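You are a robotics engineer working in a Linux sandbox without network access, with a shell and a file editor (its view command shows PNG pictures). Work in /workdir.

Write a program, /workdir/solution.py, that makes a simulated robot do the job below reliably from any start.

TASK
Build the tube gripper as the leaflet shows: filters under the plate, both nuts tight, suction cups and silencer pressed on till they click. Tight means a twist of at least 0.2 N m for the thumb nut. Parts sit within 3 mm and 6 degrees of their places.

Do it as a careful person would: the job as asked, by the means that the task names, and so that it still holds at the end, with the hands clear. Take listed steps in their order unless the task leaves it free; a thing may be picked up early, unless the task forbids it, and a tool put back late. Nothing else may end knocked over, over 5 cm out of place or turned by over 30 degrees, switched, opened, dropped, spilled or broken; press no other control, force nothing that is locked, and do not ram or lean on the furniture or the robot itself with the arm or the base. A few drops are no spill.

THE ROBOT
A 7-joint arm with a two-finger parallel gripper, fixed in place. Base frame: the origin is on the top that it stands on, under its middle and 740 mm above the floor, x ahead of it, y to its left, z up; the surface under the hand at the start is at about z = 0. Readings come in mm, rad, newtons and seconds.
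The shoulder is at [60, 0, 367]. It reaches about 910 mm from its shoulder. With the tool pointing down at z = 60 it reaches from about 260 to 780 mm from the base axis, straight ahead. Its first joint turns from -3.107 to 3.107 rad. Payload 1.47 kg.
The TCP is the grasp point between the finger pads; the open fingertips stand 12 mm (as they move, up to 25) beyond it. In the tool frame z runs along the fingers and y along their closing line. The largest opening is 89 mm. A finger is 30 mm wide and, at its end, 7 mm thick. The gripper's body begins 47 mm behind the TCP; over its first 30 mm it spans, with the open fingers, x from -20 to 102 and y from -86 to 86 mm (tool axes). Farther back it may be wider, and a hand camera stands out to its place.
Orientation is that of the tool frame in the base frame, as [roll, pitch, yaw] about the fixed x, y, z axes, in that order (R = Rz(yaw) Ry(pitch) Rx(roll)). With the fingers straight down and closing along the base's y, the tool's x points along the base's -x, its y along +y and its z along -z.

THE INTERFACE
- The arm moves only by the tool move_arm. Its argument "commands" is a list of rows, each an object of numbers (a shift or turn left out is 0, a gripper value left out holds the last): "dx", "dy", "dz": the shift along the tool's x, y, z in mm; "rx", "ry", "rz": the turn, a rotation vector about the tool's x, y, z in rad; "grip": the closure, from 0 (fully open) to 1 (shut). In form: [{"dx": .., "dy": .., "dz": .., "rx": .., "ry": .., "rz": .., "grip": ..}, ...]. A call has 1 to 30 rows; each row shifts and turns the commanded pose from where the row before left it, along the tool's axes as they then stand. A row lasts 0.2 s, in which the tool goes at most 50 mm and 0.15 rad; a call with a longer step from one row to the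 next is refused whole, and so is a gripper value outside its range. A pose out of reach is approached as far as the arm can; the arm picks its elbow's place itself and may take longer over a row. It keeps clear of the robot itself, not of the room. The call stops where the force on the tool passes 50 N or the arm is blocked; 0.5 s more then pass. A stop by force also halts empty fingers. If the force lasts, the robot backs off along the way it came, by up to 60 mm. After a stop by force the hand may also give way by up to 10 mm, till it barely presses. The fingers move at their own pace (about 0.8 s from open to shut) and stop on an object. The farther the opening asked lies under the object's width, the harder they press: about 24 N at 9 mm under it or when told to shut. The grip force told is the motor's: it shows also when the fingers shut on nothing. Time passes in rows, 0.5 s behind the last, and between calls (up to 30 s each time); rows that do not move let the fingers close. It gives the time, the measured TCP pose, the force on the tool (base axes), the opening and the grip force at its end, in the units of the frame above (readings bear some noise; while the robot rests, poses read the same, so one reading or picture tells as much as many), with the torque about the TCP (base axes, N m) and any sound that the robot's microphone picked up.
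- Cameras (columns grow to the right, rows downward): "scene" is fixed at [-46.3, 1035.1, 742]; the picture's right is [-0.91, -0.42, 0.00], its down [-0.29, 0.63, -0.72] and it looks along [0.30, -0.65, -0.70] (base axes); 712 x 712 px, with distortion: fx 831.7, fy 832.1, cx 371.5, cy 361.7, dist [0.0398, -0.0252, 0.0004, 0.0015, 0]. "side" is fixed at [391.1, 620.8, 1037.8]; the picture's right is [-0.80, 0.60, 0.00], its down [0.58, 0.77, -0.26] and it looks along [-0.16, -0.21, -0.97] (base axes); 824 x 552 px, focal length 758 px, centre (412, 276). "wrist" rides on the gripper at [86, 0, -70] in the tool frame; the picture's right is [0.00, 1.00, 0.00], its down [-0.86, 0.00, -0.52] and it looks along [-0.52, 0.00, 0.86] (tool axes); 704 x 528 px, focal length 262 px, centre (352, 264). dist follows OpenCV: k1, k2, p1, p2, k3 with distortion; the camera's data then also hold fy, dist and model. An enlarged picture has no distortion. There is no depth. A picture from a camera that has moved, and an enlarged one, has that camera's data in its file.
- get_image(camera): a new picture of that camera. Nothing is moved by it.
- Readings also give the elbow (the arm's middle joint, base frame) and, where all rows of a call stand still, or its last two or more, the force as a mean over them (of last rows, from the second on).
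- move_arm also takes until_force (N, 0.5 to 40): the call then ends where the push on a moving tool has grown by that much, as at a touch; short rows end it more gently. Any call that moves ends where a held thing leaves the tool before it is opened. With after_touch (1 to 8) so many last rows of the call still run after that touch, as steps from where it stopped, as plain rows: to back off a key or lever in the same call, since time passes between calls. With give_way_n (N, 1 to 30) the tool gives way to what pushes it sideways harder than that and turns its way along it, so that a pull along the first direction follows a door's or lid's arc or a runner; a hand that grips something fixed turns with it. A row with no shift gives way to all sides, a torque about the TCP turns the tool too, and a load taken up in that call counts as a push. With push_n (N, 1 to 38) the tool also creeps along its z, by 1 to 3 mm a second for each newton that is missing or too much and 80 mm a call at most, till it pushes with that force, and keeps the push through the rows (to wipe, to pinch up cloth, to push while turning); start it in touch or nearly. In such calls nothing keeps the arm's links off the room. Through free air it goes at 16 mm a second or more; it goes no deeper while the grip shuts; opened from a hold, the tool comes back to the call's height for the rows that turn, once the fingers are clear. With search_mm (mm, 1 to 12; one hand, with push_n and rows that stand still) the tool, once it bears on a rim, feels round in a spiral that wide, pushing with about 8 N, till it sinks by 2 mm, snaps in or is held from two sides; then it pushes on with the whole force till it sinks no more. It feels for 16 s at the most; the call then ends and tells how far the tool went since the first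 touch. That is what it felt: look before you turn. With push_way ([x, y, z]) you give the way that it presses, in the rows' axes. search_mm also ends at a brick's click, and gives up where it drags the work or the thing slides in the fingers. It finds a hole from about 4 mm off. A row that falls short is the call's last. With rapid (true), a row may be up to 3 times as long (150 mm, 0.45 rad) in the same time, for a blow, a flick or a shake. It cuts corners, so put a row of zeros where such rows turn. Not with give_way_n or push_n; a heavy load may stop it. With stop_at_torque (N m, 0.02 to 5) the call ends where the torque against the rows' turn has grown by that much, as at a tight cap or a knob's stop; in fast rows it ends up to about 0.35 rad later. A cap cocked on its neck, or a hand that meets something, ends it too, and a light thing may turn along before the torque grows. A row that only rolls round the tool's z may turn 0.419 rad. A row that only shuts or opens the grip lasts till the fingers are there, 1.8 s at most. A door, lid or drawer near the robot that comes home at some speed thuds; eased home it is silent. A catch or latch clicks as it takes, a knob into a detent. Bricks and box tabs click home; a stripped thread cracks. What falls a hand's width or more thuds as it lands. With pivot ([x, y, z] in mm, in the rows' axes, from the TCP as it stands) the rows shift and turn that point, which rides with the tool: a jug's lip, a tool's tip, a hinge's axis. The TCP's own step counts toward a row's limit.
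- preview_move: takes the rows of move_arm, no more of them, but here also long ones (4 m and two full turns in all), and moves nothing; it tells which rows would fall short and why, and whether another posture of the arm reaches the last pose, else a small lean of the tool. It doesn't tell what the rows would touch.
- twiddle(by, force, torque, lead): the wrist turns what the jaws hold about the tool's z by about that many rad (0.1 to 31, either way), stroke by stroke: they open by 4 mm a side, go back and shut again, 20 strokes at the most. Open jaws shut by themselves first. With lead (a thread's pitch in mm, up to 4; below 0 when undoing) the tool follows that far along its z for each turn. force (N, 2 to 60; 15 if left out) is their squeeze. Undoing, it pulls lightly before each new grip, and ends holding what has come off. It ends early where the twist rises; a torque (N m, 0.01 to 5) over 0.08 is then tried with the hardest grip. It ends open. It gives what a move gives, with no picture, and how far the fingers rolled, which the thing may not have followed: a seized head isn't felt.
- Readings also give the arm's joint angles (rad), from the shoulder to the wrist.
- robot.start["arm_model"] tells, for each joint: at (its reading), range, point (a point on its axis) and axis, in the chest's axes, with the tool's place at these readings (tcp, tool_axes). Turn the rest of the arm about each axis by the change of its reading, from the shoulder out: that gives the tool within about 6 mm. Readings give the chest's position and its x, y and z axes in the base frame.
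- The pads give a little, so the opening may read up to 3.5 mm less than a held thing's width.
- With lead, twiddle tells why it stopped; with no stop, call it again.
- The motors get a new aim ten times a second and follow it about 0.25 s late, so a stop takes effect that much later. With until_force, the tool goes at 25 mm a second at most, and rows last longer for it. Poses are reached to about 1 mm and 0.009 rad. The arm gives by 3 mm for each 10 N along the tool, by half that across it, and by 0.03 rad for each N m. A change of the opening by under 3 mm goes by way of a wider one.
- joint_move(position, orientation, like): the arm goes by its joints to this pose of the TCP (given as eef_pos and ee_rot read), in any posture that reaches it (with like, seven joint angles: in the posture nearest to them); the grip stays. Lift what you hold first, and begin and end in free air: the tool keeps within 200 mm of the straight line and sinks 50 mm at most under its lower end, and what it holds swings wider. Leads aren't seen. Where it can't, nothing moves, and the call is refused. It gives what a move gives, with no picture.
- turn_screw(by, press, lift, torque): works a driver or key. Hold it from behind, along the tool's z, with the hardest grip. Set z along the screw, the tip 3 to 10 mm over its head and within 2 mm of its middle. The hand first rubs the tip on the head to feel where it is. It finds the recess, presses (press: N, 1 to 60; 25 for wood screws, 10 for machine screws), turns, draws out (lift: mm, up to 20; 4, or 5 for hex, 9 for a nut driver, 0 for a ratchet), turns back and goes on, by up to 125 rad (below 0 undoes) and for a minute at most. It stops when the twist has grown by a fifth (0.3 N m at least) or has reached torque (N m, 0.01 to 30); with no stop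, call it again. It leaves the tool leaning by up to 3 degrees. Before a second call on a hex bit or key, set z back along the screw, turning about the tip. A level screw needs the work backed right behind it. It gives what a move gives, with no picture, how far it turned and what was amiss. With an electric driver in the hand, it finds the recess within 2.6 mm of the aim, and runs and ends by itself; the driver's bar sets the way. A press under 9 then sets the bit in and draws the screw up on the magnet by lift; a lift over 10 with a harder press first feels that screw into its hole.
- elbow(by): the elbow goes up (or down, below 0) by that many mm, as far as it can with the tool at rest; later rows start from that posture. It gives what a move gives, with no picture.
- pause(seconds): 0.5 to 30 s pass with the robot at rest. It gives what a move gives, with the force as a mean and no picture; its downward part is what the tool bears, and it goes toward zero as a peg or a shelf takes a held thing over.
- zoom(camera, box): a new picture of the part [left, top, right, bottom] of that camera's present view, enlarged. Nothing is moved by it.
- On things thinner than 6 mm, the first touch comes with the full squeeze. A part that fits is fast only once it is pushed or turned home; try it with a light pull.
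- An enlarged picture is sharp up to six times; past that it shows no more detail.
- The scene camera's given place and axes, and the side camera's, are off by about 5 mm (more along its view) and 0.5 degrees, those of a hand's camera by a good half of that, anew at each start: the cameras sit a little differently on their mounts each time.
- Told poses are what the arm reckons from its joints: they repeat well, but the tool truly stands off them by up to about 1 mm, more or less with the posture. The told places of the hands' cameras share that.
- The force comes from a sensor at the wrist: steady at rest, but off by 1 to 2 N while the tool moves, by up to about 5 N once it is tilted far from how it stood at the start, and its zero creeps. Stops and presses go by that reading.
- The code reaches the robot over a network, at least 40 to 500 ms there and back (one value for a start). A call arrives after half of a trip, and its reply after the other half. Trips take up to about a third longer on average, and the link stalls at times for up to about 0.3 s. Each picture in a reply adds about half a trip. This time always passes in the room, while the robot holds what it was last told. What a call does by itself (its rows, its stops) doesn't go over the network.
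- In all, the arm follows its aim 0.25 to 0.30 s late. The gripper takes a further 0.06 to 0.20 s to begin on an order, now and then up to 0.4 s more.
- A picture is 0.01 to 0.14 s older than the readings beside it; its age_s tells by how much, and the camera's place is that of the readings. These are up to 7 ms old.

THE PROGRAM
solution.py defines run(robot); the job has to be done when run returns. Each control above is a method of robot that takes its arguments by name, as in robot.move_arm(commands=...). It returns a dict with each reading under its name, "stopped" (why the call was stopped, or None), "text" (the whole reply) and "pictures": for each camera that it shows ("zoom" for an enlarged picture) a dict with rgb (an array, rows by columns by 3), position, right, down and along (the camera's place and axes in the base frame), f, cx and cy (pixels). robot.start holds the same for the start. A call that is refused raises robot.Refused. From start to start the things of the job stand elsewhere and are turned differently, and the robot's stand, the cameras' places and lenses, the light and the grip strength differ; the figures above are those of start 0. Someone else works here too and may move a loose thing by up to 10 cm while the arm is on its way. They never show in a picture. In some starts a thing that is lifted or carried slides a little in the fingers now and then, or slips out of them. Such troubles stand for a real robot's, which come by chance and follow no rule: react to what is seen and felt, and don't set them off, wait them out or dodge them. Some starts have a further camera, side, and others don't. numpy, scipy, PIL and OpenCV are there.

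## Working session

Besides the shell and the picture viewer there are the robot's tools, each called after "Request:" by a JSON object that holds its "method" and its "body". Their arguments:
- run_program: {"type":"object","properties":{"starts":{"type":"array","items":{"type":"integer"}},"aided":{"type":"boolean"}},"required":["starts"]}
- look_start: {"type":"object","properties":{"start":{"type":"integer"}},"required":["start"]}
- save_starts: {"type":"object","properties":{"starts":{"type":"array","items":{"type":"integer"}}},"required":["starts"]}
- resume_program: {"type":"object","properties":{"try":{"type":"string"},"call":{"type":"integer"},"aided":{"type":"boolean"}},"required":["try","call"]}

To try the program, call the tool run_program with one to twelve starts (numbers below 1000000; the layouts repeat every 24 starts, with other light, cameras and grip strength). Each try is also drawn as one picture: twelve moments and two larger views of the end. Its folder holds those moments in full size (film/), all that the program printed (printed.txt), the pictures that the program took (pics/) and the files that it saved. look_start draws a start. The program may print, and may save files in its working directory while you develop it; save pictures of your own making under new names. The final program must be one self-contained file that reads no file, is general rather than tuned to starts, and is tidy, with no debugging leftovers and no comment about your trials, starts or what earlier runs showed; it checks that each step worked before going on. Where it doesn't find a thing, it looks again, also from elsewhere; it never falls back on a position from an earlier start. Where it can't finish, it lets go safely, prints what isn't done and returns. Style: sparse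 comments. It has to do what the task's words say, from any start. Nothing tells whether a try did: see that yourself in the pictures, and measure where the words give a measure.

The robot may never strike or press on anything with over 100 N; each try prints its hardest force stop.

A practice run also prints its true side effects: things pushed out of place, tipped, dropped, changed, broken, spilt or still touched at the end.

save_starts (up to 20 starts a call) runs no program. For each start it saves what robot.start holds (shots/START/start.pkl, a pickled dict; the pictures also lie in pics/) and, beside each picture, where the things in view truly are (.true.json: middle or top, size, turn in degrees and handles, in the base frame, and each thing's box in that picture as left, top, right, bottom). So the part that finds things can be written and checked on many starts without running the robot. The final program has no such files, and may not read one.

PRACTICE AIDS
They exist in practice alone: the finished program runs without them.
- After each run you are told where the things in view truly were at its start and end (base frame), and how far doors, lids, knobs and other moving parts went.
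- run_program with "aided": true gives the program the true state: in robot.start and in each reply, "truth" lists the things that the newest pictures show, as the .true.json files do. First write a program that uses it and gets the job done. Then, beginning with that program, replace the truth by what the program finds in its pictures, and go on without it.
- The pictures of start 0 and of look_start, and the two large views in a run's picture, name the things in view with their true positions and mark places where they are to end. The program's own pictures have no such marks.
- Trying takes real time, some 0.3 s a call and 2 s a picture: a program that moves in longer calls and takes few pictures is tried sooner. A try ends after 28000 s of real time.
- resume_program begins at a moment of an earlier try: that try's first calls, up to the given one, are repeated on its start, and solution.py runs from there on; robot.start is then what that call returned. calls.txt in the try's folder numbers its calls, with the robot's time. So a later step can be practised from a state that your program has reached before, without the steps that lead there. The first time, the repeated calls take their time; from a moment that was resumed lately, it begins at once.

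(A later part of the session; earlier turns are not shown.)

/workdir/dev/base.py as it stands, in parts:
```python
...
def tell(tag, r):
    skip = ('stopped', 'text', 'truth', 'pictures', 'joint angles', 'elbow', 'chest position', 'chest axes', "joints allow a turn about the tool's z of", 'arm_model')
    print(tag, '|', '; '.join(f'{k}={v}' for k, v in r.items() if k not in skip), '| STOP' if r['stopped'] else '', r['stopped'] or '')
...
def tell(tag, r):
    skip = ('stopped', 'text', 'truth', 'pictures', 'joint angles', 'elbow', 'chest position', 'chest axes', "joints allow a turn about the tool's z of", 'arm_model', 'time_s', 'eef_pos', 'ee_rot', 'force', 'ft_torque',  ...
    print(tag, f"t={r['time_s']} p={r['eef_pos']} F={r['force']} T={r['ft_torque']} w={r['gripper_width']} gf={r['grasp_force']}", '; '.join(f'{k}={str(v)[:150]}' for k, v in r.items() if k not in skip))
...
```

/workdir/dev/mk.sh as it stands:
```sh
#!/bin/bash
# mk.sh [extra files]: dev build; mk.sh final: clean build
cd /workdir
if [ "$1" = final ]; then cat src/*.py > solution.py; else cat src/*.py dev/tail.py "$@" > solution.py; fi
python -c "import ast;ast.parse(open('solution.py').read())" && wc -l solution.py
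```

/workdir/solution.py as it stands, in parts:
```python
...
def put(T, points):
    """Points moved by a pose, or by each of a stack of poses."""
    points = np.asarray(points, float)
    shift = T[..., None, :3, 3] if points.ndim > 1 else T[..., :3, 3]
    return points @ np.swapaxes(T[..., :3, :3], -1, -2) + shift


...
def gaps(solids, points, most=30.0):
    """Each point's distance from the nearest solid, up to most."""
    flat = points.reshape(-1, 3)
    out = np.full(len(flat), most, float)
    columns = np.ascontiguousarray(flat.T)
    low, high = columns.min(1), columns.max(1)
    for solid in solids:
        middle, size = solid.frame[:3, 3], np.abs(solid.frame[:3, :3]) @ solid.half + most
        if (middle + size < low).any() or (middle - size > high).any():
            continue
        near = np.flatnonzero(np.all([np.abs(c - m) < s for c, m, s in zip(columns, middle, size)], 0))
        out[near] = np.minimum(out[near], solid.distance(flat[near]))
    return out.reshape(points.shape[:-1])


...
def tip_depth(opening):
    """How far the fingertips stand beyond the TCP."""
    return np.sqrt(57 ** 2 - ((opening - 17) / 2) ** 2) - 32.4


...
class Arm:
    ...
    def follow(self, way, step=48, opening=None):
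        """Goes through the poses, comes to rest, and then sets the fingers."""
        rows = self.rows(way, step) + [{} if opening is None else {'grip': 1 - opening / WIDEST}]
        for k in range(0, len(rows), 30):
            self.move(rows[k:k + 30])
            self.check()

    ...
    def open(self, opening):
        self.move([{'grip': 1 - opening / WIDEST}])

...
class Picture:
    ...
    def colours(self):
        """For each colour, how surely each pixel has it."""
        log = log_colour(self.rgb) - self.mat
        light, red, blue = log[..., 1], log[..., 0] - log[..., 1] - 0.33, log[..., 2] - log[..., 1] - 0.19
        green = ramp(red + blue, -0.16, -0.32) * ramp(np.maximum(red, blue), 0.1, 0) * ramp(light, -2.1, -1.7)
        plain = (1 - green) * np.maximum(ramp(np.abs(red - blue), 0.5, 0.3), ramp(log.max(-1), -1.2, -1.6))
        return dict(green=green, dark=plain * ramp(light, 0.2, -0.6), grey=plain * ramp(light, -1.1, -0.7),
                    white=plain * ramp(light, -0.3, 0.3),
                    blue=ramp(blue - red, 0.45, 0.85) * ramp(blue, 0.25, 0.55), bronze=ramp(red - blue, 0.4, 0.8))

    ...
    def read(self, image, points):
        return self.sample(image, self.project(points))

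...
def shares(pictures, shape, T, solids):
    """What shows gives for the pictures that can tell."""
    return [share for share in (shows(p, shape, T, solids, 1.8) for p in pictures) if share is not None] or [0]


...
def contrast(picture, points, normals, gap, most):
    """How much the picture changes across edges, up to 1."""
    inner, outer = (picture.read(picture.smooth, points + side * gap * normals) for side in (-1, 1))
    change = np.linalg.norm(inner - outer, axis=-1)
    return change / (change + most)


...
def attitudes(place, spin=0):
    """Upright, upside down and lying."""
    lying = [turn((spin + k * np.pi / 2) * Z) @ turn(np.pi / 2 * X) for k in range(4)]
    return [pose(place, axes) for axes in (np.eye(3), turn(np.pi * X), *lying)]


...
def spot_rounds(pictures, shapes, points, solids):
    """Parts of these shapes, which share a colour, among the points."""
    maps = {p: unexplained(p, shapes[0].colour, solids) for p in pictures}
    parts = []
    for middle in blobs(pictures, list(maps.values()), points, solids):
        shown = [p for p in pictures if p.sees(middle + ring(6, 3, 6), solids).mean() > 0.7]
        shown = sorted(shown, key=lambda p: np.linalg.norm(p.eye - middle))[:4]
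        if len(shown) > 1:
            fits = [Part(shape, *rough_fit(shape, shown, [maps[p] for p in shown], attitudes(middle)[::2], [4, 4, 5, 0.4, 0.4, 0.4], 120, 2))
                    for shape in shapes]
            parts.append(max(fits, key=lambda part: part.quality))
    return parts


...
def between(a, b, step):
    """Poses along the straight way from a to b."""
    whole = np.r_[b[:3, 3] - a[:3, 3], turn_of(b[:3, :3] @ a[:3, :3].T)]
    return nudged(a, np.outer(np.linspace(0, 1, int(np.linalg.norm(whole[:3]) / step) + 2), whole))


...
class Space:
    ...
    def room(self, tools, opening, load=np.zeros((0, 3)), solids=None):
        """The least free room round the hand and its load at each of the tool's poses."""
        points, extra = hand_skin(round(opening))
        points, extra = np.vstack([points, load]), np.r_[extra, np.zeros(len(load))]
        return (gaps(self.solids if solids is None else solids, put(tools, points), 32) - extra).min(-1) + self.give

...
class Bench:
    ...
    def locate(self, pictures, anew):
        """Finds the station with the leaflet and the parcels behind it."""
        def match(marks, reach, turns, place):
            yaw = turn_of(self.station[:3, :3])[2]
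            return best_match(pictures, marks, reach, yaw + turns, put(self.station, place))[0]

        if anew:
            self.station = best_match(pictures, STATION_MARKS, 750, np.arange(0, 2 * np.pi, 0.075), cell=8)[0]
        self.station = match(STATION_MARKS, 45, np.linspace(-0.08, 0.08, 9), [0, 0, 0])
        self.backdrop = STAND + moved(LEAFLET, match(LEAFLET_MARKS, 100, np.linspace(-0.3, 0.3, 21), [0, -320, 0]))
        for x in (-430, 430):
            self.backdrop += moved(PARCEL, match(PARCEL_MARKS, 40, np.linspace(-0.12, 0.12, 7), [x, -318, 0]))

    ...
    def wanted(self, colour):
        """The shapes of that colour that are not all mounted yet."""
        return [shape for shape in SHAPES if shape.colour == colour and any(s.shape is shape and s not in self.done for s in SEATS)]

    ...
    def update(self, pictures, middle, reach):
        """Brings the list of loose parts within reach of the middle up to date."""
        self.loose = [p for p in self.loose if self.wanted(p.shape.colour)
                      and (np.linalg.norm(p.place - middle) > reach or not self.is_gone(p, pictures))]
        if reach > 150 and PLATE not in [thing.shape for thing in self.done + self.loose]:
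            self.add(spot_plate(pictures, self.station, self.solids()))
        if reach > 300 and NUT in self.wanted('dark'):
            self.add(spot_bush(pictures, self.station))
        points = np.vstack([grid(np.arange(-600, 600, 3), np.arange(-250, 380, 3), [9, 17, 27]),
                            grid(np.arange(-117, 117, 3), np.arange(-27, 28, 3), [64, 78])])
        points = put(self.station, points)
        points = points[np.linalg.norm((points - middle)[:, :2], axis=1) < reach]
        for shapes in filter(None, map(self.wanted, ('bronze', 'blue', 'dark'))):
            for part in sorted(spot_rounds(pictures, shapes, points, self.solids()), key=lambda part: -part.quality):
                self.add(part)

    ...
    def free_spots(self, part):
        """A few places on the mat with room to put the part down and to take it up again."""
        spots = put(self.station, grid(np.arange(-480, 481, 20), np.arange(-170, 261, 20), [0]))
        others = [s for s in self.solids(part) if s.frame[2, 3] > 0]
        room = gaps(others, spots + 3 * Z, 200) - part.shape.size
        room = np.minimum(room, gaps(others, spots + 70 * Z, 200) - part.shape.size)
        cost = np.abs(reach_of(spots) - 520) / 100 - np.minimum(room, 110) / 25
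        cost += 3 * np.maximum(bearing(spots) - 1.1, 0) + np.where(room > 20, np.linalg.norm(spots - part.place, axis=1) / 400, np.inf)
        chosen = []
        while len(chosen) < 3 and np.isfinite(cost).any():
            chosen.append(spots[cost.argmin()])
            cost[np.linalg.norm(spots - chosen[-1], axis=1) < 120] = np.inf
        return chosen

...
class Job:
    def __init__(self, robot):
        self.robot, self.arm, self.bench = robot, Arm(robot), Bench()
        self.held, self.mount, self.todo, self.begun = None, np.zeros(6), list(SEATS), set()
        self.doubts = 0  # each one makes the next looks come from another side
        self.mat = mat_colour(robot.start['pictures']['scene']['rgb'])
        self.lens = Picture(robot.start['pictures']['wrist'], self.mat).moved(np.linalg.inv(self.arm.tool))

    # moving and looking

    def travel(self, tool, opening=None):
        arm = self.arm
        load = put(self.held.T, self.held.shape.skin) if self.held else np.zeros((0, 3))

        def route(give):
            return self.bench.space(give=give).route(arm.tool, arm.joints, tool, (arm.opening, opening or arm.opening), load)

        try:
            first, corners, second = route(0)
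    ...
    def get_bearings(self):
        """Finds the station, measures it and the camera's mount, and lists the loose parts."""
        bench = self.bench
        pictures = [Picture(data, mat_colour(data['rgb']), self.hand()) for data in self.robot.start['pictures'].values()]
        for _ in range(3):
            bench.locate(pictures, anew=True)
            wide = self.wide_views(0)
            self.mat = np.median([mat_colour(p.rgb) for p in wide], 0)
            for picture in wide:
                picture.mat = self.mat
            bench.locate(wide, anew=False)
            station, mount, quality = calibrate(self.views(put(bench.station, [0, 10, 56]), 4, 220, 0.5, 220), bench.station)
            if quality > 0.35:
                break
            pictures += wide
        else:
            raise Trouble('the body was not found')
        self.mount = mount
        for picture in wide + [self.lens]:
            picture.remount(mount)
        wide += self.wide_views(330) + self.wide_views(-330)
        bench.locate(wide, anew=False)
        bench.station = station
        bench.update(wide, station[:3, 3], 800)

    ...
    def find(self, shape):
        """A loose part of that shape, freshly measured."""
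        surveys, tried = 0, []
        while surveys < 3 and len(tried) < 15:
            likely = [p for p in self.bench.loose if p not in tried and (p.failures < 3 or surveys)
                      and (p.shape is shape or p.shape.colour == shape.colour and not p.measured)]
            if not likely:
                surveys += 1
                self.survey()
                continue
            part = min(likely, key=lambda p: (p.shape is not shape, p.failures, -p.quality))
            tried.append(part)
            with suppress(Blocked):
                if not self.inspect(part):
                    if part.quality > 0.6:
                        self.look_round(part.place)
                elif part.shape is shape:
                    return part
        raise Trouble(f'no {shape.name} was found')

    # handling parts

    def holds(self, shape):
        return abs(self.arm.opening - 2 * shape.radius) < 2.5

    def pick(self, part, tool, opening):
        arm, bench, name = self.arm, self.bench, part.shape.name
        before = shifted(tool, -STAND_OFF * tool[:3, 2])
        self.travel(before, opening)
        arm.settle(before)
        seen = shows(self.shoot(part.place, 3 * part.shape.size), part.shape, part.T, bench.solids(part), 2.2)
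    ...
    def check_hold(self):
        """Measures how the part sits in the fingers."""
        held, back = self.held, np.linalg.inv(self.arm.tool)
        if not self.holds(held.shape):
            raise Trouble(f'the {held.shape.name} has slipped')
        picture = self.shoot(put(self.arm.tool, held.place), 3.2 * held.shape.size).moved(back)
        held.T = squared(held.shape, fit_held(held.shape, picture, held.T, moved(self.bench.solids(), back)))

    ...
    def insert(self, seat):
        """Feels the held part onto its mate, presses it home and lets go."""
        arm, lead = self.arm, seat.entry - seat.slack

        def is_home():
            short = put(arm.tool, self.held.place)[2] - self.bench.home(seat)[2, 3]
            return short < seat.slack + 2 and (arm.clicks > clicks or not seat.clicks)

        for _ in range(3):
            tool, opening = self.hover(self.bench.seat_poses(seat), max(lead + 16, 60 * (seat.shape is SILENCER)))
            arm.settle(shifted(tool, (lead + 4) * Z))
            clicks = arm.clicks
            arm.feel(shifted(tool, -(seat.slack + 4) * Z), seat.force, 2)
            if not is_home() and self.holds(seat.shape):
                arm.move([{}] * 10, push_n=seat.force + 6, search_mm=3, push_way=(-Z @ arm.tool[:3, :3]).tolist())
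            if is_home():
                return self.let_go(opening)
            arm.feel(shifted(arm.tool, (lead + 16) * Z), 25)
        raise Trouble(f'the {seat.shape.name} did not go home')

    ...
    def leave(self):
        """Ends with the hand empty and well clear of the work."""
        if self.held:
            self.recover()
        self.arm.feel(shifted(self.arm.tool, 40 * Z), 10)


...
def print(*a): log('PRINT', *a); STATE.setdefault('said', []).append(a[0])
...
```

```bash
cd /workdir && python - <<'E'
import glob,re
drop=["Points moved by a pose, or by each of a stack of poses.","How far the fingertips stand beyond the TCP.",
"Goes through the poses, comes to rest, and then sets the fingers.","What shows gives for the pictures that can tell.",
"How much the picture changes across edges, up to 1.","Upright, upside down and lying.","Poses along the straight way from a to b.",
"Parts of these shapes, which share a colour, among the points.","Brings the list of loose parts within reach of the middle up to date.",
"A few places on the mat with room to put the part down and to take it up again.","Measures how the part sits in the fingers.",
"Feels the held part onto its mate, presses it home and lets go.","Ends with the hand empty and well clear of the work.",
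"Each point's distance from the nearest solid, up to most.","Finds the station with the leaflet and the parcels behind it.",
"The shapes of that colour that are not all mounted yet.","A loose part of that shape, freshly measured.",
"The least free room round the hand and its load at each of the tool's poses.","For each colour, how surely each pixel has it.",
"Finds the station, measures it and the camera's mount, and lists the loose parts."]
n=0
for f in glob.glob('src/*.py'):
    s=open(f).read()
    for d in drop:
        s,k=re.subn(r'^ *"""'+re.escape(d)+r'"""\n','',s,flags=re.M); n+=k
    s=s.replace('    # moving and looking\n\n','').replace('    # handling parts\n\n','')
    open(f,'w').write(s)
print(n,len(drop))
E
dev/mk.sh final; grep -n "log(\|brief\|open('" solution.py; tail -62 solution.py; python -c "import solution"
```

```text
20 20
1599 solution.py
488:    return np.log(cv2.GaussianBlur(rgb.astype(np.float32), (0, 0), 0.8) + 4)
            arm.open(min(max(arm.opening, 28) + 8, WIDEST))
            arm.feel(shifted(arm.tool, -STAND_OFF * arm.tool[:3, 2]), 15)

    def recover(self):
        self.free_hand()
        with suppress(Blocked):
            self.look_round(self.arm.tool[:3, 3])

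    def fill(self, seat):
        bench, upset = self.bench, False
        for _ in range(12):
            try:
                if upset:
                    self.recover()
                    if seat in self.begun:
                        self.verify(seat, [])
                    upset = False
                if seat not in bench.done:
                    if not self.fetch(seat):
                        continue
                    self.begun.add(seat)
                    self.insert(seat)
                    bench.done.append(seat)
                tight = seat.shape is not NUT or self.tighten(seat)
                if self.verify(seat, [self.shoot(bench.home(seat)[:3, 3], 4 * seat.shape.size)]) and tight:
                    return
                raise Trouble(f'the {seat.shape.name} does not sit right')
            except (Trouble, self.robot.Refused) as trouble:
                print(f'Trying again: {trouble}.')
                upset, self.doubts = True, self.doubts + 1
        raise Trouble(f'the {seat.shape.name} could not be fitted')

    def build(self):
        self.get_bearings()
        for _ in range(3):
            while self.todo:
                self.fill(self.todo[0])
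                del self.todo[0]
            pictures = self.views(put(self.bench.station, [0, 10, 75]), 2, 240, 0.5, 280)
            self.todo = [s for s in SEATS if s.shape not in (FILTER, PLATE) and not self.verify(s, pictures)]
            if not self.todo:
                return

    def leave(self):
        arm = self.arm
        if self.todo:
            with suppress(Trouble, self.robot.Refused):
                self.free_hand()
        if self.held:
            arm.feel(shifted(arm.tool, -arm.tool[2, 3] * Z), 4)
            self.let_go(min(arm.opening + 14, WIDEST))
        arm.feel(shifted(arm.tool, 40 * Z), 10)


def run(robot):
    job = Job(robot)
    for step in (job.build, job.leave):
        try:
            step()
        except Exception as trouble:
            print(f'Stopped: {trouble}.')
    print('Not done: ' + ', '.join(seat.shape.name for seat in job.todo) if job.todo else 'The tube gripper is built.')
```

Request:
{"method": "run_program", "body": {"starts": [84,85,86,87,88,89,90,91,92,93,94,95], "aided": false}}

```text
start 84: the program ran to its end; ended at 1312 s after 666 calls; force stops 0; side effects: none; picture: runs/034_start84/film.png
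truly, at the start (base frame, mm): bronze filter middle [618.0, -167.0, 11.0], turned 130.0 degrees; bronze filter middle [524.0, -115.0, 11.0], turned -36.0 degrees; bronze filter middle [217.0, -325.0, 11.0], turned -84.0 degrees; cup plate middle [768.0, -172.0, 14.0], turned 127.0 degrees; thumb nut middle [186.0, -415.0, 8.0], turned 97.0 degrees; thumb nut middle [-64.0, -369.0, 8.0], turned 158.0 degrees; suction cup middle [335.0, -388.0, 13.0], turned 67.0 degrees; suction cup middle [285.0, -447.0, 13.0], turned -164.0 degrees; suction cup middle [96.0, -150.0, 13.0], turned 49.0 degrees; suction cup middle [215.0, -98.0, 13.0], turned -76.0 degrees; suction cup middle [463.0, -213.0, 13.0], turned 32.0 degrees; suction cup middle [367.0, -106.0, 13.0], turned 93.0 degrees; silencer middle [471.0, -358.0, 21.0], turned 138.0 degrees
truly, at the end (base frame, mm): bronze filter middle [400.0, -255.0, 51.0], turned 133.0 degrees; bronze filter middle [300.0, -255.0, 51.0], turned -40.0 degrees; bronze filter middle [351.0, -256.0, 51.0], turned -78.0 degrees; cup plate middle [350.0, -255.0, 68.0], turned 1.0 degrees; thumb nut middle [450.0, -255.0, 75.0], turned 121.0 degrees; thumb nut middle [250.0, -255.0, 75.0], turned 157.0 degrees; suction cup middle [300.0, -239.0, 86.0], turned 125.0 degrees; suction cup middle [350.0, -238.0, 86.0], turned 56.0 degrees; suction cup middle [350.0, -272.0, 86.0], turned 80.0 degrees; suction cup middle [300.0, -273.0, 86.0], turned -105.0 degrees; suction cup middle [400.0, -237.0, 86.0], turned -78.0 degrees; suction cup middle [400.0, -271.0, 86.0], turned 168.0 degrees; silencer middle [290.0, -199.0, 55.0], turned -161.0 degrees; leaflet middle [358.0, -583.0, 133.0], turned -178.0 degrees
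Trying again: the arm was stopped: the held thing left the tool; the commanded pose is now the measured one.
Trying again: the suction cup cannot be gripped where it is.
Trying again: the suction cup cannot be gripped where it is.
Trying again: the suction cup cannot be gripped where it is.
Trying again: the suction cup cannot be gripped where it is.
The tube gripper is built.

start 85: the program ran to its end; ended at 907 s after 558 calls; force stops 0; side effects: none; picture: runs/034_start85/film.png
truly, at the start (base frame, mm): bronze filter middle [725.0, -206.0, 11.0], turned 64.0 degrees; bronze filter middle [534.0, -155.0, 11.0], turned -2.0 degrees; bronze filter middle [555.0, -448.0, 11.0], turned -119.0 degrees; cup plate middle [602.0, -366.0, 20.0], turned -62.0 degrees; thumb nut middle [-19.0, -299.0, 10.0], turned -103.0 degrees; thumb nut middle [309.0, -463.0, 8.0], turned -68.0 degrees; suction cup middle [249.0, -399.0, 13.0], turned -91.0 degrees; suction cup middle [46.0, -328.0, 19.0], turned -20.0 degrees; suction cup middle [213.0, -327.0, 11.0], turned 89.0 degrees; suction cup middle [342.0, -142.0, 13.0], turned -123.0 degrees; suction cup middle [106.0, -319.0, 19.0], turned -65.0 degrees; suction cup middle [-16.0, -145.0, 13.0], turned 108.0 degrees; silencer middle [358.0, -401.0, 21.0], turned -17.0 degrees
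truly, at the end (base frame, mm): bronze filter middle [399.0, -305.0, 51.0], turned 55.0 degrees; bronze filter middle [350.0, -306.0, 51.0], turned 3.0 degrees; bronze filter middle [300.0, -305.0, 51.0], turned -132.0 degrees; cup plate middle [350.0, -306.0, 68.0], turned 0.0 degrees; thumb nut middle [250.0, -305.0, 75.0], turned -88.0 degrees; thumb nut middle [450.0, -305.0, 75.0], turned -85.0 degrees; suction cup middle [400.0, -323.0, 86.0], turned -92.0 degrees; suction cup middle [300.0, -289.0, 86.0], turned -63.0 degrees; suction cup middle [400.0, -289.0, 86.0], turned 12.0 degrees; suction cup middle [300.0, -323.0, 86.0], turned -153.0 degrees; suction cup middle [350.0, -289.0, 86.0], turned -124.0 degrees; suction cup middle [350.0, -323.0, 86.0], turned 137.0 degrees; silencer middle [290.0, -249.0, 55.0], turned 28.0 degrees; leaflet middle [318.0, -605.0, 133.0], turned -179.0 degrees
Trying again: the filter has moved.
The tube gripper is built.

start 86: the program ran to its end; ended at 837 s after 511 calls; force stops 0; side effects: none; picture: runs/034_start86/film.png
truly, at the start (base frame, mm): bronze filter middle [746.0, 12.0, 11.0], turned 35.0 degrees; bronze filter middle [446.0, -118.0, 11.0], turned 54.0 degrees; bronze filter middle [478.0, -69.0, 11.0], turned 107.0 degrees; cup plate middle [769.0, -279.0, 32.0], turned -19.0 degrees; thumb nut middle [386.0, -63.0, 8.0], turned 77.0 degrees; thumb nut middle [387.0, -375.0, 8.0], turned 37.0 degrees; suction cup middle [294.0, -59.0, 13.0], turned 142.0 degrees; suction cup middle [517.0, -303.0, 13.0], turned -48.0 degrees; suction cup middle [357.0, -127.0, 13.0], turned -75.0 degrees; suction cup middle [46.0, -175.0, 13.0], turned -3.0 degrees; suction cup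 middle [216.0, -223.0, 19.0], turned -59.0 degrees; suction cup middle [303.0, -357.0, 13.0], turned 25.0 degrees; silencer middle [324.0, -267.0, 21.0], turned -78.0 degrees; leaflet middle [422.0, -529.0, 133.0], turned 176.0 degrees
truly, at the end (base frame, mm): bronze filter middle [500.0, -205.0, 51.0], turned 32.0 degrees; bronze filter middle [400.0, -205.0, 51.0], turned 48.0 degrees; bronze filter middle [450.0, -205.0, 51.0], turned 79.0 degrees; cup plate middle [451.0, -205.0, 68.0], turned 0.0 degrees; thumb nut middle [350.0, -205.0, 75.0], turned 56.0 degrees; thumb nut middle [550.0, -205.0, 75.0], turned 16.0 degrees; suction cup middle [451.0, -222.0, 86.0], turned -174.0 degrees; suction cup middle [401.0, -222.0, 86.0], turned -25.0 degrees; suction cup middle [501.0, -188.0, 86.0], turned -134.0 degrees; suction cup middle [401.0, -188.0, 86.0], turned -3.0 degrees; suction cup middle [501.0, -222.0, 86.0], turned 17.0 degrees; suction cup middle [451.0, -188.0, 86.0], turned 100.0 degrees; silencer middle [390.0, -149.0, 55.0], turned -63.0 degrees; leaflet middle [422.0, -529.0, 133.0], turned 176.0 degrees
The tube gripper is built.

start 87: the program ran to its end; ended at 935 s after 522 calls; force stops 0; side effects: none; picture: runs/034_start87/film.png
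truly, at the start (base frame, mm): bronze filter middle [435.0, 159.0, 11.0], turned 24.0 degrees; bronze filter middle [332.0, -45.0, 11.0], turned -53.0 degrees; bronze filter middle [473.0, 180.0, 11.0], turned -116.0 degrees; cup plate middle [275.0, 276.0, 32.0], turned 22.0 degrees; thumb nut middle [811.0, -163.0, 8.0], turned -60.0 degrees; thumb nut middle [515.0, 94.0, 8.0], turned 156.0 degrees; suction cup middle [618.0, -358.0, 13.0], turned -114.0 degrees; suction cup middle [748.0, -110.0, 13.0], turned 144.0 degrees; suction cup middle [610.0, -56.0, 13.0], turned 121.0 degrees; suction cup middle [316.0, -135.0, 13.0], turned 36.0 degrees; suction cup middle [600.0, -186.0, 19.0], turned -10.0 degrees; suction cup middle [837.0, -230.0, 13.0], turned -166.0 degrees; silencer middle [567.0, 21.0, 21.0], turned 75.0 degrees; leaflet middle [696.0, 183.0, 133.0], turned -41.0 degrees; taped parcel middle [385.0, 499.0, 35.0], turned -47.0 degrees
truly, at the end (base frame, mm): bronze filter middle [499.0, -67.0, 51.0], turned 21.0 degrees; bronze filter middle [463.0, -32.0, 51.0], turned -56.0 degrees; bronze filter middle [427.0, 4.0, 51.0], turned -117.0 degrees; cup plate middle [462.0, -32.0, 68.0], turned -45.0 degrees; thumb nut middle [534.0, -103.0, 75.0], turned -4.0 degrees; thumb nut middle [392.0, 39.0, 75.0], turned 133.0 degrees; suction cup middle [509.0, -55.0, 86.0], turned -99.0 degrees; suction cup middle [415.0, -8.0, 86.0], turned -3.0 degrees; suction cup middle [450.0, -44.0, 86.0], turned 106.0 degrees; suction cup middle [439.0, 16.0, 86.0], turned -39.0 degrees; suction cup middle [485.0, -79.0, 86.0], turned -10.0 degrees; suction cup middle [474.0, -20.0, 86.0], turned 104.0 degrees; silencer middle [466.0, -114.0, 55.0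], turned 60.0 degrees; leaflet middle [696.0, 183.0, 133.0], turned -41.0 degrees
The tube gripper is built.

start 88: the program ran to its end; ended at 862 s after 510 calls; force stops 0; side effects: none; picture: runs/034_start88/film.png
truly, at the start (base frame, mm): bronze filter middle [124.0, 486.0, 11.0], turned -151.0 degrees; bronze filter middle [169.0, 564.0, 11.0], turned -30.0 degrees; bronze filter middle [266.0, 490.0, 11.0], turned -38.0 degrees; cup plate middle [337.0, 554.0, 26.0], turned -86.0 degrees; thumb nut middle [337.0, 98.0, 14.0], turned 157.0 degrees; thumb nut middle [483.0, -38.0, 8.0], turned 100.0 degrees; suction cup middle [375.0, 399.0, 13.0], turned -46.0 degrees; suction cup middle [411.0, 167.0, 13.0], turned 53.0 degrees; suction cup middle [202.0, 276.0, 13.0], turned -164.0 degrees; suction cup middle [394.0, 290.0, 13.0], turned -72.0 degrees; suction cup middle [477.0, 222.0, 13.0], turned -11.0 degrees; suction cup middle [293.0, 29.0, 19.0], turned 84.0 degrees; silencer middle [413.0, 250.0, 21.0], turned 29.0 degrees; leaflet middle [635.0, 333.0, 133.0], turned -92.0 degrees
truly, at the end (base frame, mm): bronze filter middle [305.0, 301.0, 51.0], turned -154.0 degrees; bronze filter middle [305.0, 350.0, 51.0], turned -30.0 degrees; bronze filter middle [305.0, 250.0, 51.0], turned -41.0 degrees; cup plate middle [305.0, 301.0, 68.0], turned -90.0 degrees; thumb nut middle [305.0, 200.0, 75.0], turned 142.0 degrees; thumb nut middle [305.0, 400.0, 75.0], turned 82.0 degrees; suction cup middle [288.0, 301.0, 86.0], turned -76.0 degrees; suction cup middle [288.0, 251.0, 86.0], turned 53.0 degrees; suction cup middle [322.0, 301.0, 86.0], turned -133.0 degrees; suction cup middle [322.0, 251.0, 86.0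], turned -26.0 degrees; suction cup middle [322.0, 351.0, 86.0], turned 4.0 degrees; suction cup middle [288.0, 351.0, 86.0], turned 83.0 degrees; silencer middle [249.0, 240.0, 55.0], turned 15.0 degrees; leaflet middle [635.0, 333.0, 133.0], turned -92.0 degrees
The tube gripper is built.

start 89: the program ran to its end; ended at 1063 s after 522 calls; force stops 0; side effects: none; picture: runs/034_start89/film.png
truly, at the start (base frame, mm): bronze filter middle [466.0, 573.0, 11.0], turned 111.0 degrees; bronze filter middle [196.0, 302.0, 11.0], turned 4.0 degrees; bronze filter middle [399.0, 194.0, 11.0], turned -52.0 degrees; cup plate middle [252.0, 631.0, 14.0], turned 84.0 degrees; thumb nut middle [291.0, -125.0, 8.0], turned -56.0 degrees; thumb nut middle [233.0, 100.0, 8.0], turned 80.0 degrees; suction cup middle [388.0, -70.0, 19.0], turned 173.0 degrees; suction cup middle [360.0, 361.0, 13.0], turned 97.0 degrees; suction cup middle [434.0, 138.0, 13.0], turned 106.0 degrees; suction cup middle [492.0, 321.0, 13.0], turned -112.0 degrees; suction cup middle [345.0, -156.0, 13.0], turned -83.0 degrees; suction cup middle [207.0, -43.0, 13.0], turned 89.0 degrees; silencer middle [310.0, -48.0, 27.0], turned -115.0 degrees; leaflet middle [645.0, 280.0, 133.0], turned -89.0 degrees
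truly, at the end (base frame, mm): bronze filter middle [305.0, 201.0, 51.0], turned 48.0 degrees; bronze filter middle [305.0, 301.0, 51.0], turned 6.0 degrees; bronze filter middle [305.0, 250.0, 51.0], turned -48.0 degrees; cup plate middle [304.0, 250.0, 68.0], turned 90.0 degrees; thumb nut middle [305.0, 350.0, 75.0], turned -35.0 degrees; thumb nut middle [305.0, 150.0, 75.0], turned 56.0 degrees; suction cup middle [288.0, 300.0, 86.0], turned -173.0 degrees; suction cup middle [287.0, 250.0, 86.0], turned 97.0 degrees; suction cup middle [287.0, 200.0, 86.0], turned 105.0 degrees; suction cup middle [322.0, 300.0, 86.0], turned -97.0 degrees; suction cup middle [321.0, 250.0, 86.0], turned -83.0 degrees; suction cup middle [321.0, 200.0, 86.0], turned 104.0 degrees; silencer middle [249.0, 190.0, 55.0], turned -86.0 degrees; leaflet middle [645.0, 280.0, 133.0], turned -89.0 degrees
Trying again: the filter has moved.
The tube gripper is built.

start 90: the program ran to its end; ended at 887 s after 521 calls; force stops 0; side effects: none; picture: runs/034_start90/film.png
truly, at the start (base frame, mm): bronze filter middle [205.0, 618.0, 11.0], turned 148.0 degrees; bronze filter middle [249.0, 478.0, 11.0], turned 74.0 degrees; bronze filter middle [183.0, 289.0, 11.0], turned -7.0 degrees; cup plate middle [272.0, 645.0, 24.0], turned 161.0 degrees; thumb nut middle [356.0, 285.0, 16.0], turned 46.0 degrees; thumb nut middle [308.0, 139.0, 14.0], turned 120.0 degrees; suction cup middle [410.0, 188.0, 13.0], turned -169.0 degrees; suction cup middle [479.0, 196.0, 13.0], turned 15.0 degrees; suction cup middle [197.0, -23.0, 13.0], turned -46.0 degrees; suction cup middle [343.0, 40.0, 19.0], turned -112.0 degrees; suction cup middle [237.0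, 162.0, 13.0], turned 42.0 degrees; suction cup middle [305.0, -126.0, 13.0], turned -18.0 degrees; silencer middle [341.0, 87.0, 27.0], turned 116.0 degrees; leaflet middle [619.0, 334.0, 133.0], turned -86.0 degrees
truly, at the end (base frame, mm): bronze filter middle [305.0, 300.0, 51.0], turned -132.0 degrees; bronze filter middle [305.0, 251.0, 51.0], turned 71.0 degrees; bronze filter middle [305.0, 350.0, 51.0], turned -7.0 degrees; cup plate middle [305.0, 301.0, 68.0], turned 90.0 degrees; thumb nut middle [305.0, 400.0, 75.0], turned 29.0 degrees; thumb nut middle [305.0, 200.0, 75.0], turned 98.0 degrees; suction cup middle [288.0, 251.0, 86.0], turned -170.0 degrees; suction cup middle [288.0, 351.0, 86.0], turned -121.0 degrees; suction cup middle [288.0, 301.0, 86.0], turned -31.0 degrees; suction cup middle [322.0, 251.0, 86.0], turned -112.0 degrees; suction cup middle [322.0, 351.0, 86.0], turned 71.0 degrees; suction cup middle [322.0, 301.0, 86.0], turned 87.0 degrees; silencer middle [249.0, 240.0, 55.0], turned 116.0 degrees; leaflet middle [619.0, 334.0, 133.0], turned -86.0 degrees
The tube gripper is built.

start 91: the program ran to its end; ended at 888 s after 497 calls; force stops 0; side effects: none; picture: runs/034_start91/film.png
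truly, at the start (base frame, mm): bronze filter middle [140.0, 536.0, 11.0], turned -110.0 degrees; bronze filter middle [184.0, 556.0, 11.0], turned -100.0 degrees; bronze filter middle [170.0, 358.0, 11.0], turned -112.0 degrees; cup plate middle [306.0, 622.0, 18.0], turned -76.0 degrees; thumb nut middle [301.0, -67.0, 11.0], turned 25.0 degrees; thumb nut middle [317.0, -5.0, 14.0], turned -3.0 degrees; suction cup middle [458.0, 156.0, 13.0], turned -21.0 degrees; suction cup middle [466.0, 35.0, 13.0], turned 9.0 degrees; suction cup middle [340.0, 43.0, 19.0], turned -121.0 degrees; suction cup middle [255.0, 450.0, 13.0], turned -78.0 degrees; suction cup middle [217.0, 285.0, 13.0], turned -53.0 degrees; suction cup middle [396.0, 289.0, 13.0], turned 169.0 degrees; silencer middle [190.0, 238.0, 21.0], turned 116.0 degrees; leaflet middle [630.0, 286.0, 133.0], turned -88.0 degrees
truly, at the end (base frame, mm): bronze filter middle [305.0, 351.0, 51.0], turned -108.0 degrees; bronze filter middle [305.0, 250.0, 51.0], turned -93.0 degrees; bronze filter middle [305.0, 300.0, 51.0], turned -108.0 degrees; cup plate middle [305.0, 301.0, 68.0], turned -90.0 degrees; thumb nut middle [305.0, 400.0, 75.0], turned 62.0 degrees; thumb nut middle [305.0, 200.0, 75.0], turned -24.0 degrees; suction cup middle [288.0, 351.0, 86.0], turned -125.0 degrees; suction cup middle [322.0, 251.0, 86.0], turned 40.0 degrees; suction cup middle [288.0, 301.0, 86.0], turned -121.0 degrees; suction cup middle [322.0, 301.0, 86.0], turned -47.0 degrees; suction cup middle [288.0, 251.0, 86.0], turned 171.0 degrees; suction cup middle [322.0, 351.0, 86.0], turned 155.0 degrees; silencer middle [249.0, 240.0, 55.0], turned 41.0 degrees; leaflet middle [630.0, 286.0, 133.0],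 turned -88.0 degrees
The tube gripper is built.

start 92: the program ran to its end; ended at 842 s after 506 calls; force stops 0; side effects: none; picture: runs/034_start92/film.png
truly, at the start (base frame, mm): bronze filter middle [396.0, 359.0, 11.0], turned 18.0 degrees; bronze filter middle [454.0, 387.0, 11.0], turned -103.0 degrees; bronze filter middle [127.0, 550.0, 11.0], turned 157.0 degrees; cup plate middle [201.0, 485.0, 14.0], turned -18.0 degrees; thumb nut middle [406.0, 253.0, 8.0], turned 106.0 degrees; thumb nut middle [189.0, -12.0, 8.0], turned -104.0 degrees; suction cup middle [482.0, 28.0, 13.0], turned 109.0 degrees; suction cup middle [440.0, 126.0, 13.0], turned -32.0 degrees; suction cup middle [441.0, 181.0, 13.0], turned 143.0 degrees; suction cup middle [205.0, 153.0, 13.0], turned 145.0 degrees; suction cup middle [148.0, 328.0, 13.0], turned 38.0 degrees; suction cup middle [376.0, -119.0, 13.0], turned 126.0 degrees; silencer middle [321.0, 4.0, 27.0], turned 47.0 degrees; leaflet middle [621.0, 280.0, 133.0], turned -97.0 degrees; taped parcel middle [625.0, -130.0, 28.0], turned -88.0 degrees
truly, at the end (base frame, mm): bronze filter middle [305.0, 250.0, 51.0], turned 18.0 degrees; bronze filter middle [305.0, 301.0, 51.0], turned -109.0 degrees; bronze filter middle [305.0, 350.0, 51.0], turned 153.0 degrees; cup plate middle [305.0, 300.0, 68.0], turned -90.0 degrees; thumb nut middle [305.0, 200.0, 75.0], turned 87.0 degrees; thumb nut middle [305.0, 400.0, 75.0], turned -122.0 degrees; suction cup middle [322.0, 250.0, 86.0], turned 94.0 degrees; suction cup middle [322.0, 350.0, 86.0], turned 28.0 degrees; suction cup middle [288.0, 300.0, 86.0], turned 54.0 degrees; suction cup middle [322.0, 300.0, 86.0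], turned 175.0 degrees; suction cup middle [288.0, 350.0, 86.0], turned -22.0 degrees; suction cup middle [288.0, 250.0, 86.0], turned 142.0 degrees; silencer middle [249.0, 240.0, 55.0], turned 47.0 degrees; leaflet middle [621.0, 280.0, 133.0], turned -97.0 degrees
The tube gripper is built.

start 93: the program ran to its end; ended at 875 s after 497 calls; force stops 0; side effects: none; picture: runs/034_start93/film.png
truly, at the start (base frame, mm): bronze filter middle [487.0, -272.0, 11.0], turned -130.0 degrees; bronze filter middle [379.0, -145.0, 11.0], turned 72.0 degrees; bronze filter middle [232.0, -193.0, 11.0], turned -165.0 degrees; cup plate middle [631.0, -272.0, 14.0], turned 123.0 degrees; thumb nut middle [223.0, -414.0, 8.0], turned -111.0 degrees; thumb nut middle [7.0, -404.0, 14.0], turned -3.0 degrees; suction cup middle [128.0, -369.0, 13.0], turned -121.0 degrees; suction cup middle [67.0, -204.0, 13.0], turned 7.0 degrees; suction cup middle [-135.0, -279.0, 13.0], turned 90.0 degrees; suction cup middle [253.0, -478.0, 13.0], turned 146.0 degrees; suction cup middle [-57.0, -351.0, 19.0], turned -83.0 degrees; suction cup middle [155.0, -465.0, 13.0], turned -31.0 degrees; silencer middle [0.0, -344.0, 27.0], turned 90.0 degrees; leaflet middle [220.0, -638.0, 133.0], turned -176.0 degrees
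truly, at the end (base frame, mm): bronze filter middle [200.0, -304.0, 51.0], turned -146.0 degrees; bronze filter middle [250.0, -306.0, 51.0], turned 71.0 degrees; bronze filter middle [300.0, -305.0, 51.0], turned -160.0 degrees; cup plate middle [250.0, -305.0, 68.0], turned -180.0 degrees; thumb nut middle [350.0, -305.0, 75.0], turned -126.0 degrees; thumb nut middle [150.0, -305.0, 75.0], turned -20.0 degrees; suction cup middle [300.0, -322.0, 86.0], turned -135.0 degrees; suction cup middle [200.0, -288.0, 86.0], turned 7.0 degrees; suction cup middle [250.0, -288.0, 86.0], turned 149.0 degrees; suction cup middle [250.0, -322.0, 86.0], turned 57.0 degrees; suction cup middle [300.0, -288.0, 86.0], turned -68.0 degrees; suction cup middle [200.0, -322.0, 86.0], turned 89.0 degrees; silencer middle [190.0, -249.0, 55.0], turned 105.0 degrees; leaflet middle [220.0, -638.0, 133.0], turned -176.0 degrees
The tube gripper is built.

start 94: the program ran to its end; ended at 957 s after 518 calls; force stops 0; side effects: none; picture: runs/034_start94/film.png
truly, at the start (base frame, mm): bronze filter middle [538.0, 31.0, 11.0], turned -150.0 degrees; bronze filter middle [305.0, -58.0, 11.0], turned 180.0 degrees; bronze filter middle [505.0, 114.0, 11.0], turned 20.0 degrees; cup plate middle [296.0, 257.0, 32.0], turned 136.0 degrees; thumb nut middle [613.0, 19.0, 8.0], turned 13.0 degrees; thumb nut middle [753.0, -190.0, 14.0], turned -134.0 degrees; suction cup middle [704.0, -80.0, 13.0], turned -79.0 degrees; suction cup middle [554.0, -354.0, 13.0], turned 49.0 degrees; suction cup middle [507.0, -4.0, 21.0], turned -167.0 degrees; suction cup middle [399.0, -140.0, 13.0], turned -88.0 degrees; suction cup middle [517.0, -167.0, 13.0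], turned -66.0 degrees; suction cup middle [716.0, -366.0, 13.0], turned 56.0 degrees; silencer middle [374.0, -197.0, 21.0], turned -127.0 degrees; taped parcel middle [385.0, 499.0, 35.0], turned -47.0 degrees; leaflet middle [650.0, 191.0, 133.0], turned -46.0 degrees
truly, at the end (base frame, mm): bronze filter middle [498.0, -67.0, 51.0], turned -164.0 degrees; bronze filter middle [429.0, 4.0, 51.0], turned 168.0 degrees; bronze filter middle [463.0, -31.0, 51.0], turned 24.0 degrees; cup plate middle [463.0, -31.0, 68.0], turned -45.0 degrees; thumb nut middle [392.0, 39.0, 75.0], turned -8.0 degrees; thumb nut middle [534.0, -103.0, 75.0], turned -139.0 degrees; suction cup middle [511.0, -55.0, 86.0], turned -79.0 degrees; suction cup middle [451.0, -43.0, 86.0], turned 34.0 degrees; suction cup middle [416.0, -8.0, 86.0], turned -167.0 degrees; suction cup middle [440.0, 16.0, 86.0], turned -118.0 degrees; suction cup middle [486.0, -79.0, 86.0], turned -66.0 degrees; suction cup middle [475.0, -19.0, 86.0], turned 11.0 degrees; silencer middle [466.0, -114.0, 55.0], turned 24.0 degrees; leaflet middle [650.0, 191.0, 133.0], turned -46.0 degrees
Trying again: the filter has moved.
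The tube gripper is built.

start 95: the program ran to its end; ended at 979 s after 518 calls; force stops 0; side effects: none; picture: runs/034_start95/film.png
truly, at the start (base frame, mm): bronze filter middle [142.0, 438.0, 11.0], turned -87.0 degrees; bronze filter middle [210.0, 641.0, 11.0], turned 27.0 degrees; bronze filter middle [228.0, 439.0, 11.0], turned 87.0 degrees; cup plate middle [99.0, 688.0, 14.0], turned -43.0 degrees; thumb nut middle [434.0, 172.0, 8.0], turned -22.0 degrees; thumb nut middle [325.0, 4.0, 14.0], turned -10.0 degrees; suction cup middle [397.0, 287.0, 13.0], turned -82.0 degrees; suction cup middle [141.0, 370.0, 13.0], turned -42.0 degrees; suction cup middle [447.0, 277.0, 13.0], turned 98.0 degrees; suction cup middle [422.0, 113.0, 13.0], turned 36.0 degrees; suction cup middle [302.0, 90.0, 19.0], turned 124.0 degrees; suction cup middle [154.0, 54.0, 13.0], turned 132.0 degrees; silencer middle [348.0, -79.0, 21.0], turned 51.0 degrees; leaflet middle [595.0, 327.0, 133.0], turned -89.0 degrees
truly, at the end (base frame, mm): bronze filter middle [254.0, 350.0, 51.0], turned -86.0 degrees; bronze filter middle [255.0, 300.0, 51.0], turned 24.0 degrees; bronze filter middle [255.0, 250.0, 51.0], turned 93.0 degrees; cup plate middle [255.0, 301.0, 68.0], turned -90.0 degrees; thumb nut middle [255.0, 400.0, 75.0], turned -40.0 degrees; thumb nut middle [255.0, 200.0, 75.0], turned -31.0 degrees; suction cup middle [272.0, 351.0, 86.0], turned -82.0 degrees; suction cup middle [238.0, 251.0, 86.0], turned -161.0 degrees; suction cup middle [272.0, 301.0, 86.0], turned 99.0 degrees; suction cup middle [272.0, 251.0, 86.0], turned -4.0 degrees; suction cup middle [238.0, 351.0, 86.0], turned 109.0 degrees; suction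 cup middle [238.0, 301.0, 86.0], turned 131.0 degrees; silencer middle [199.0, 240.0, 55.0], turned 81.0 degrees; leaflet middle [595.0, 327.0, 133.0], turned -89.0 degrees
The tube gripper is built.
```

View /workdir/runs/034_start84/film.png

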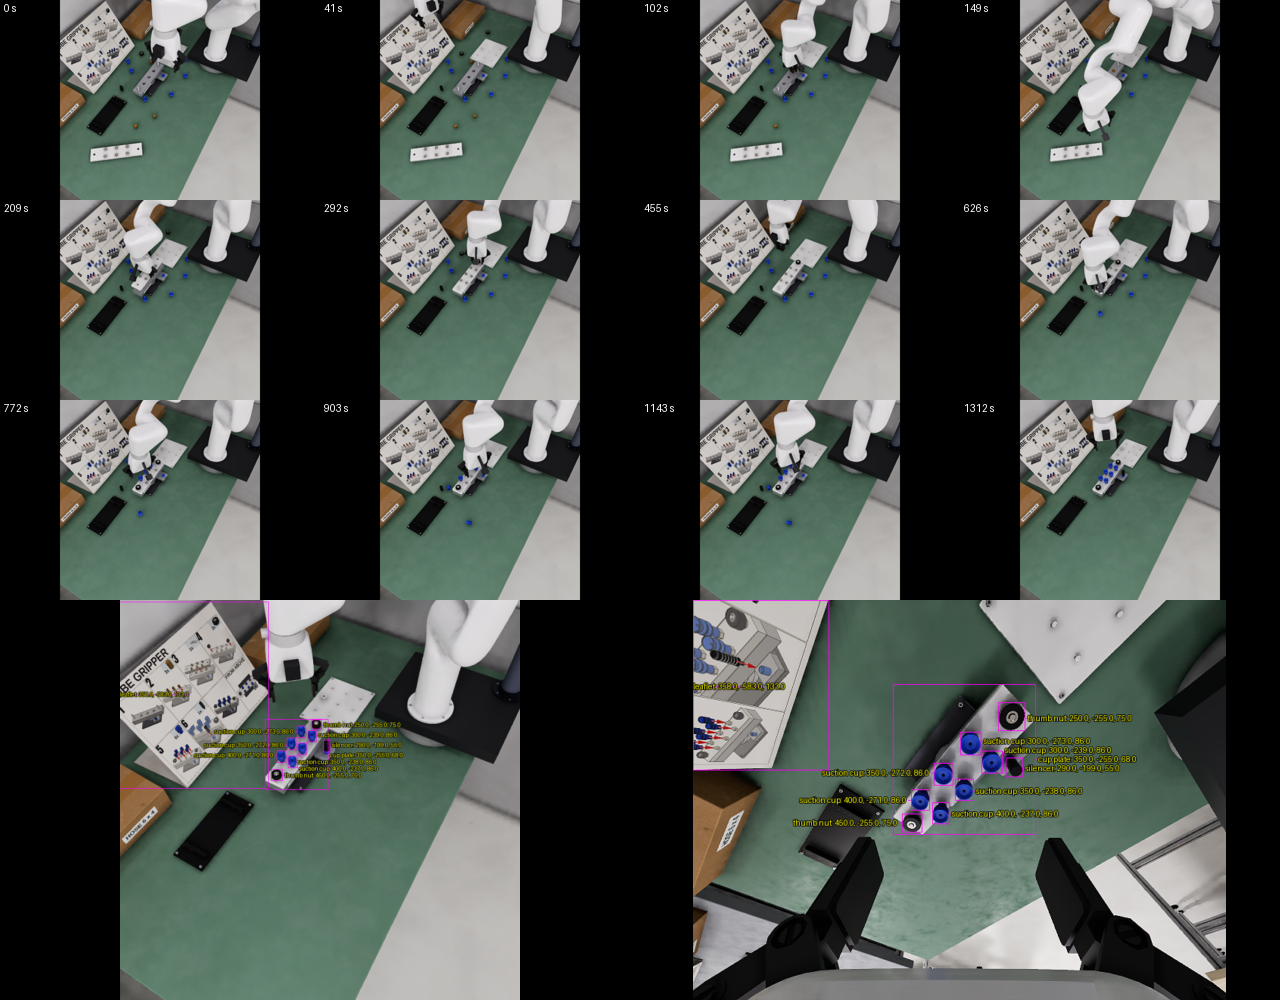

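```bash
cd /workdir/runs/034_start84 && ls; wc -l calls.txt; grep -n "left the tool" calls.txt | cut -c1-300; sed -n '300,306p' calls.txt | cut -c1-300; ls film
```

```text
calls.txt
film
film.png
pics
printed.txt
solution.py
666 calls.txt
300 565.1 s move_arm
301 566.4 s move_arm
302 568.9 s move_arm
303 570.7 s move_arm
304 575.6 s move_arm
305 576.7 s move_arm
306 577.9 s move_arm
00_0s.png
01_41s.png
02_102s.png
03_149s.png
04_209s.png
05_292s.png
06_455s.png
07_626s.png
08_772s.png
09_903s.png
10_1143s.png
11_1312s.png
```

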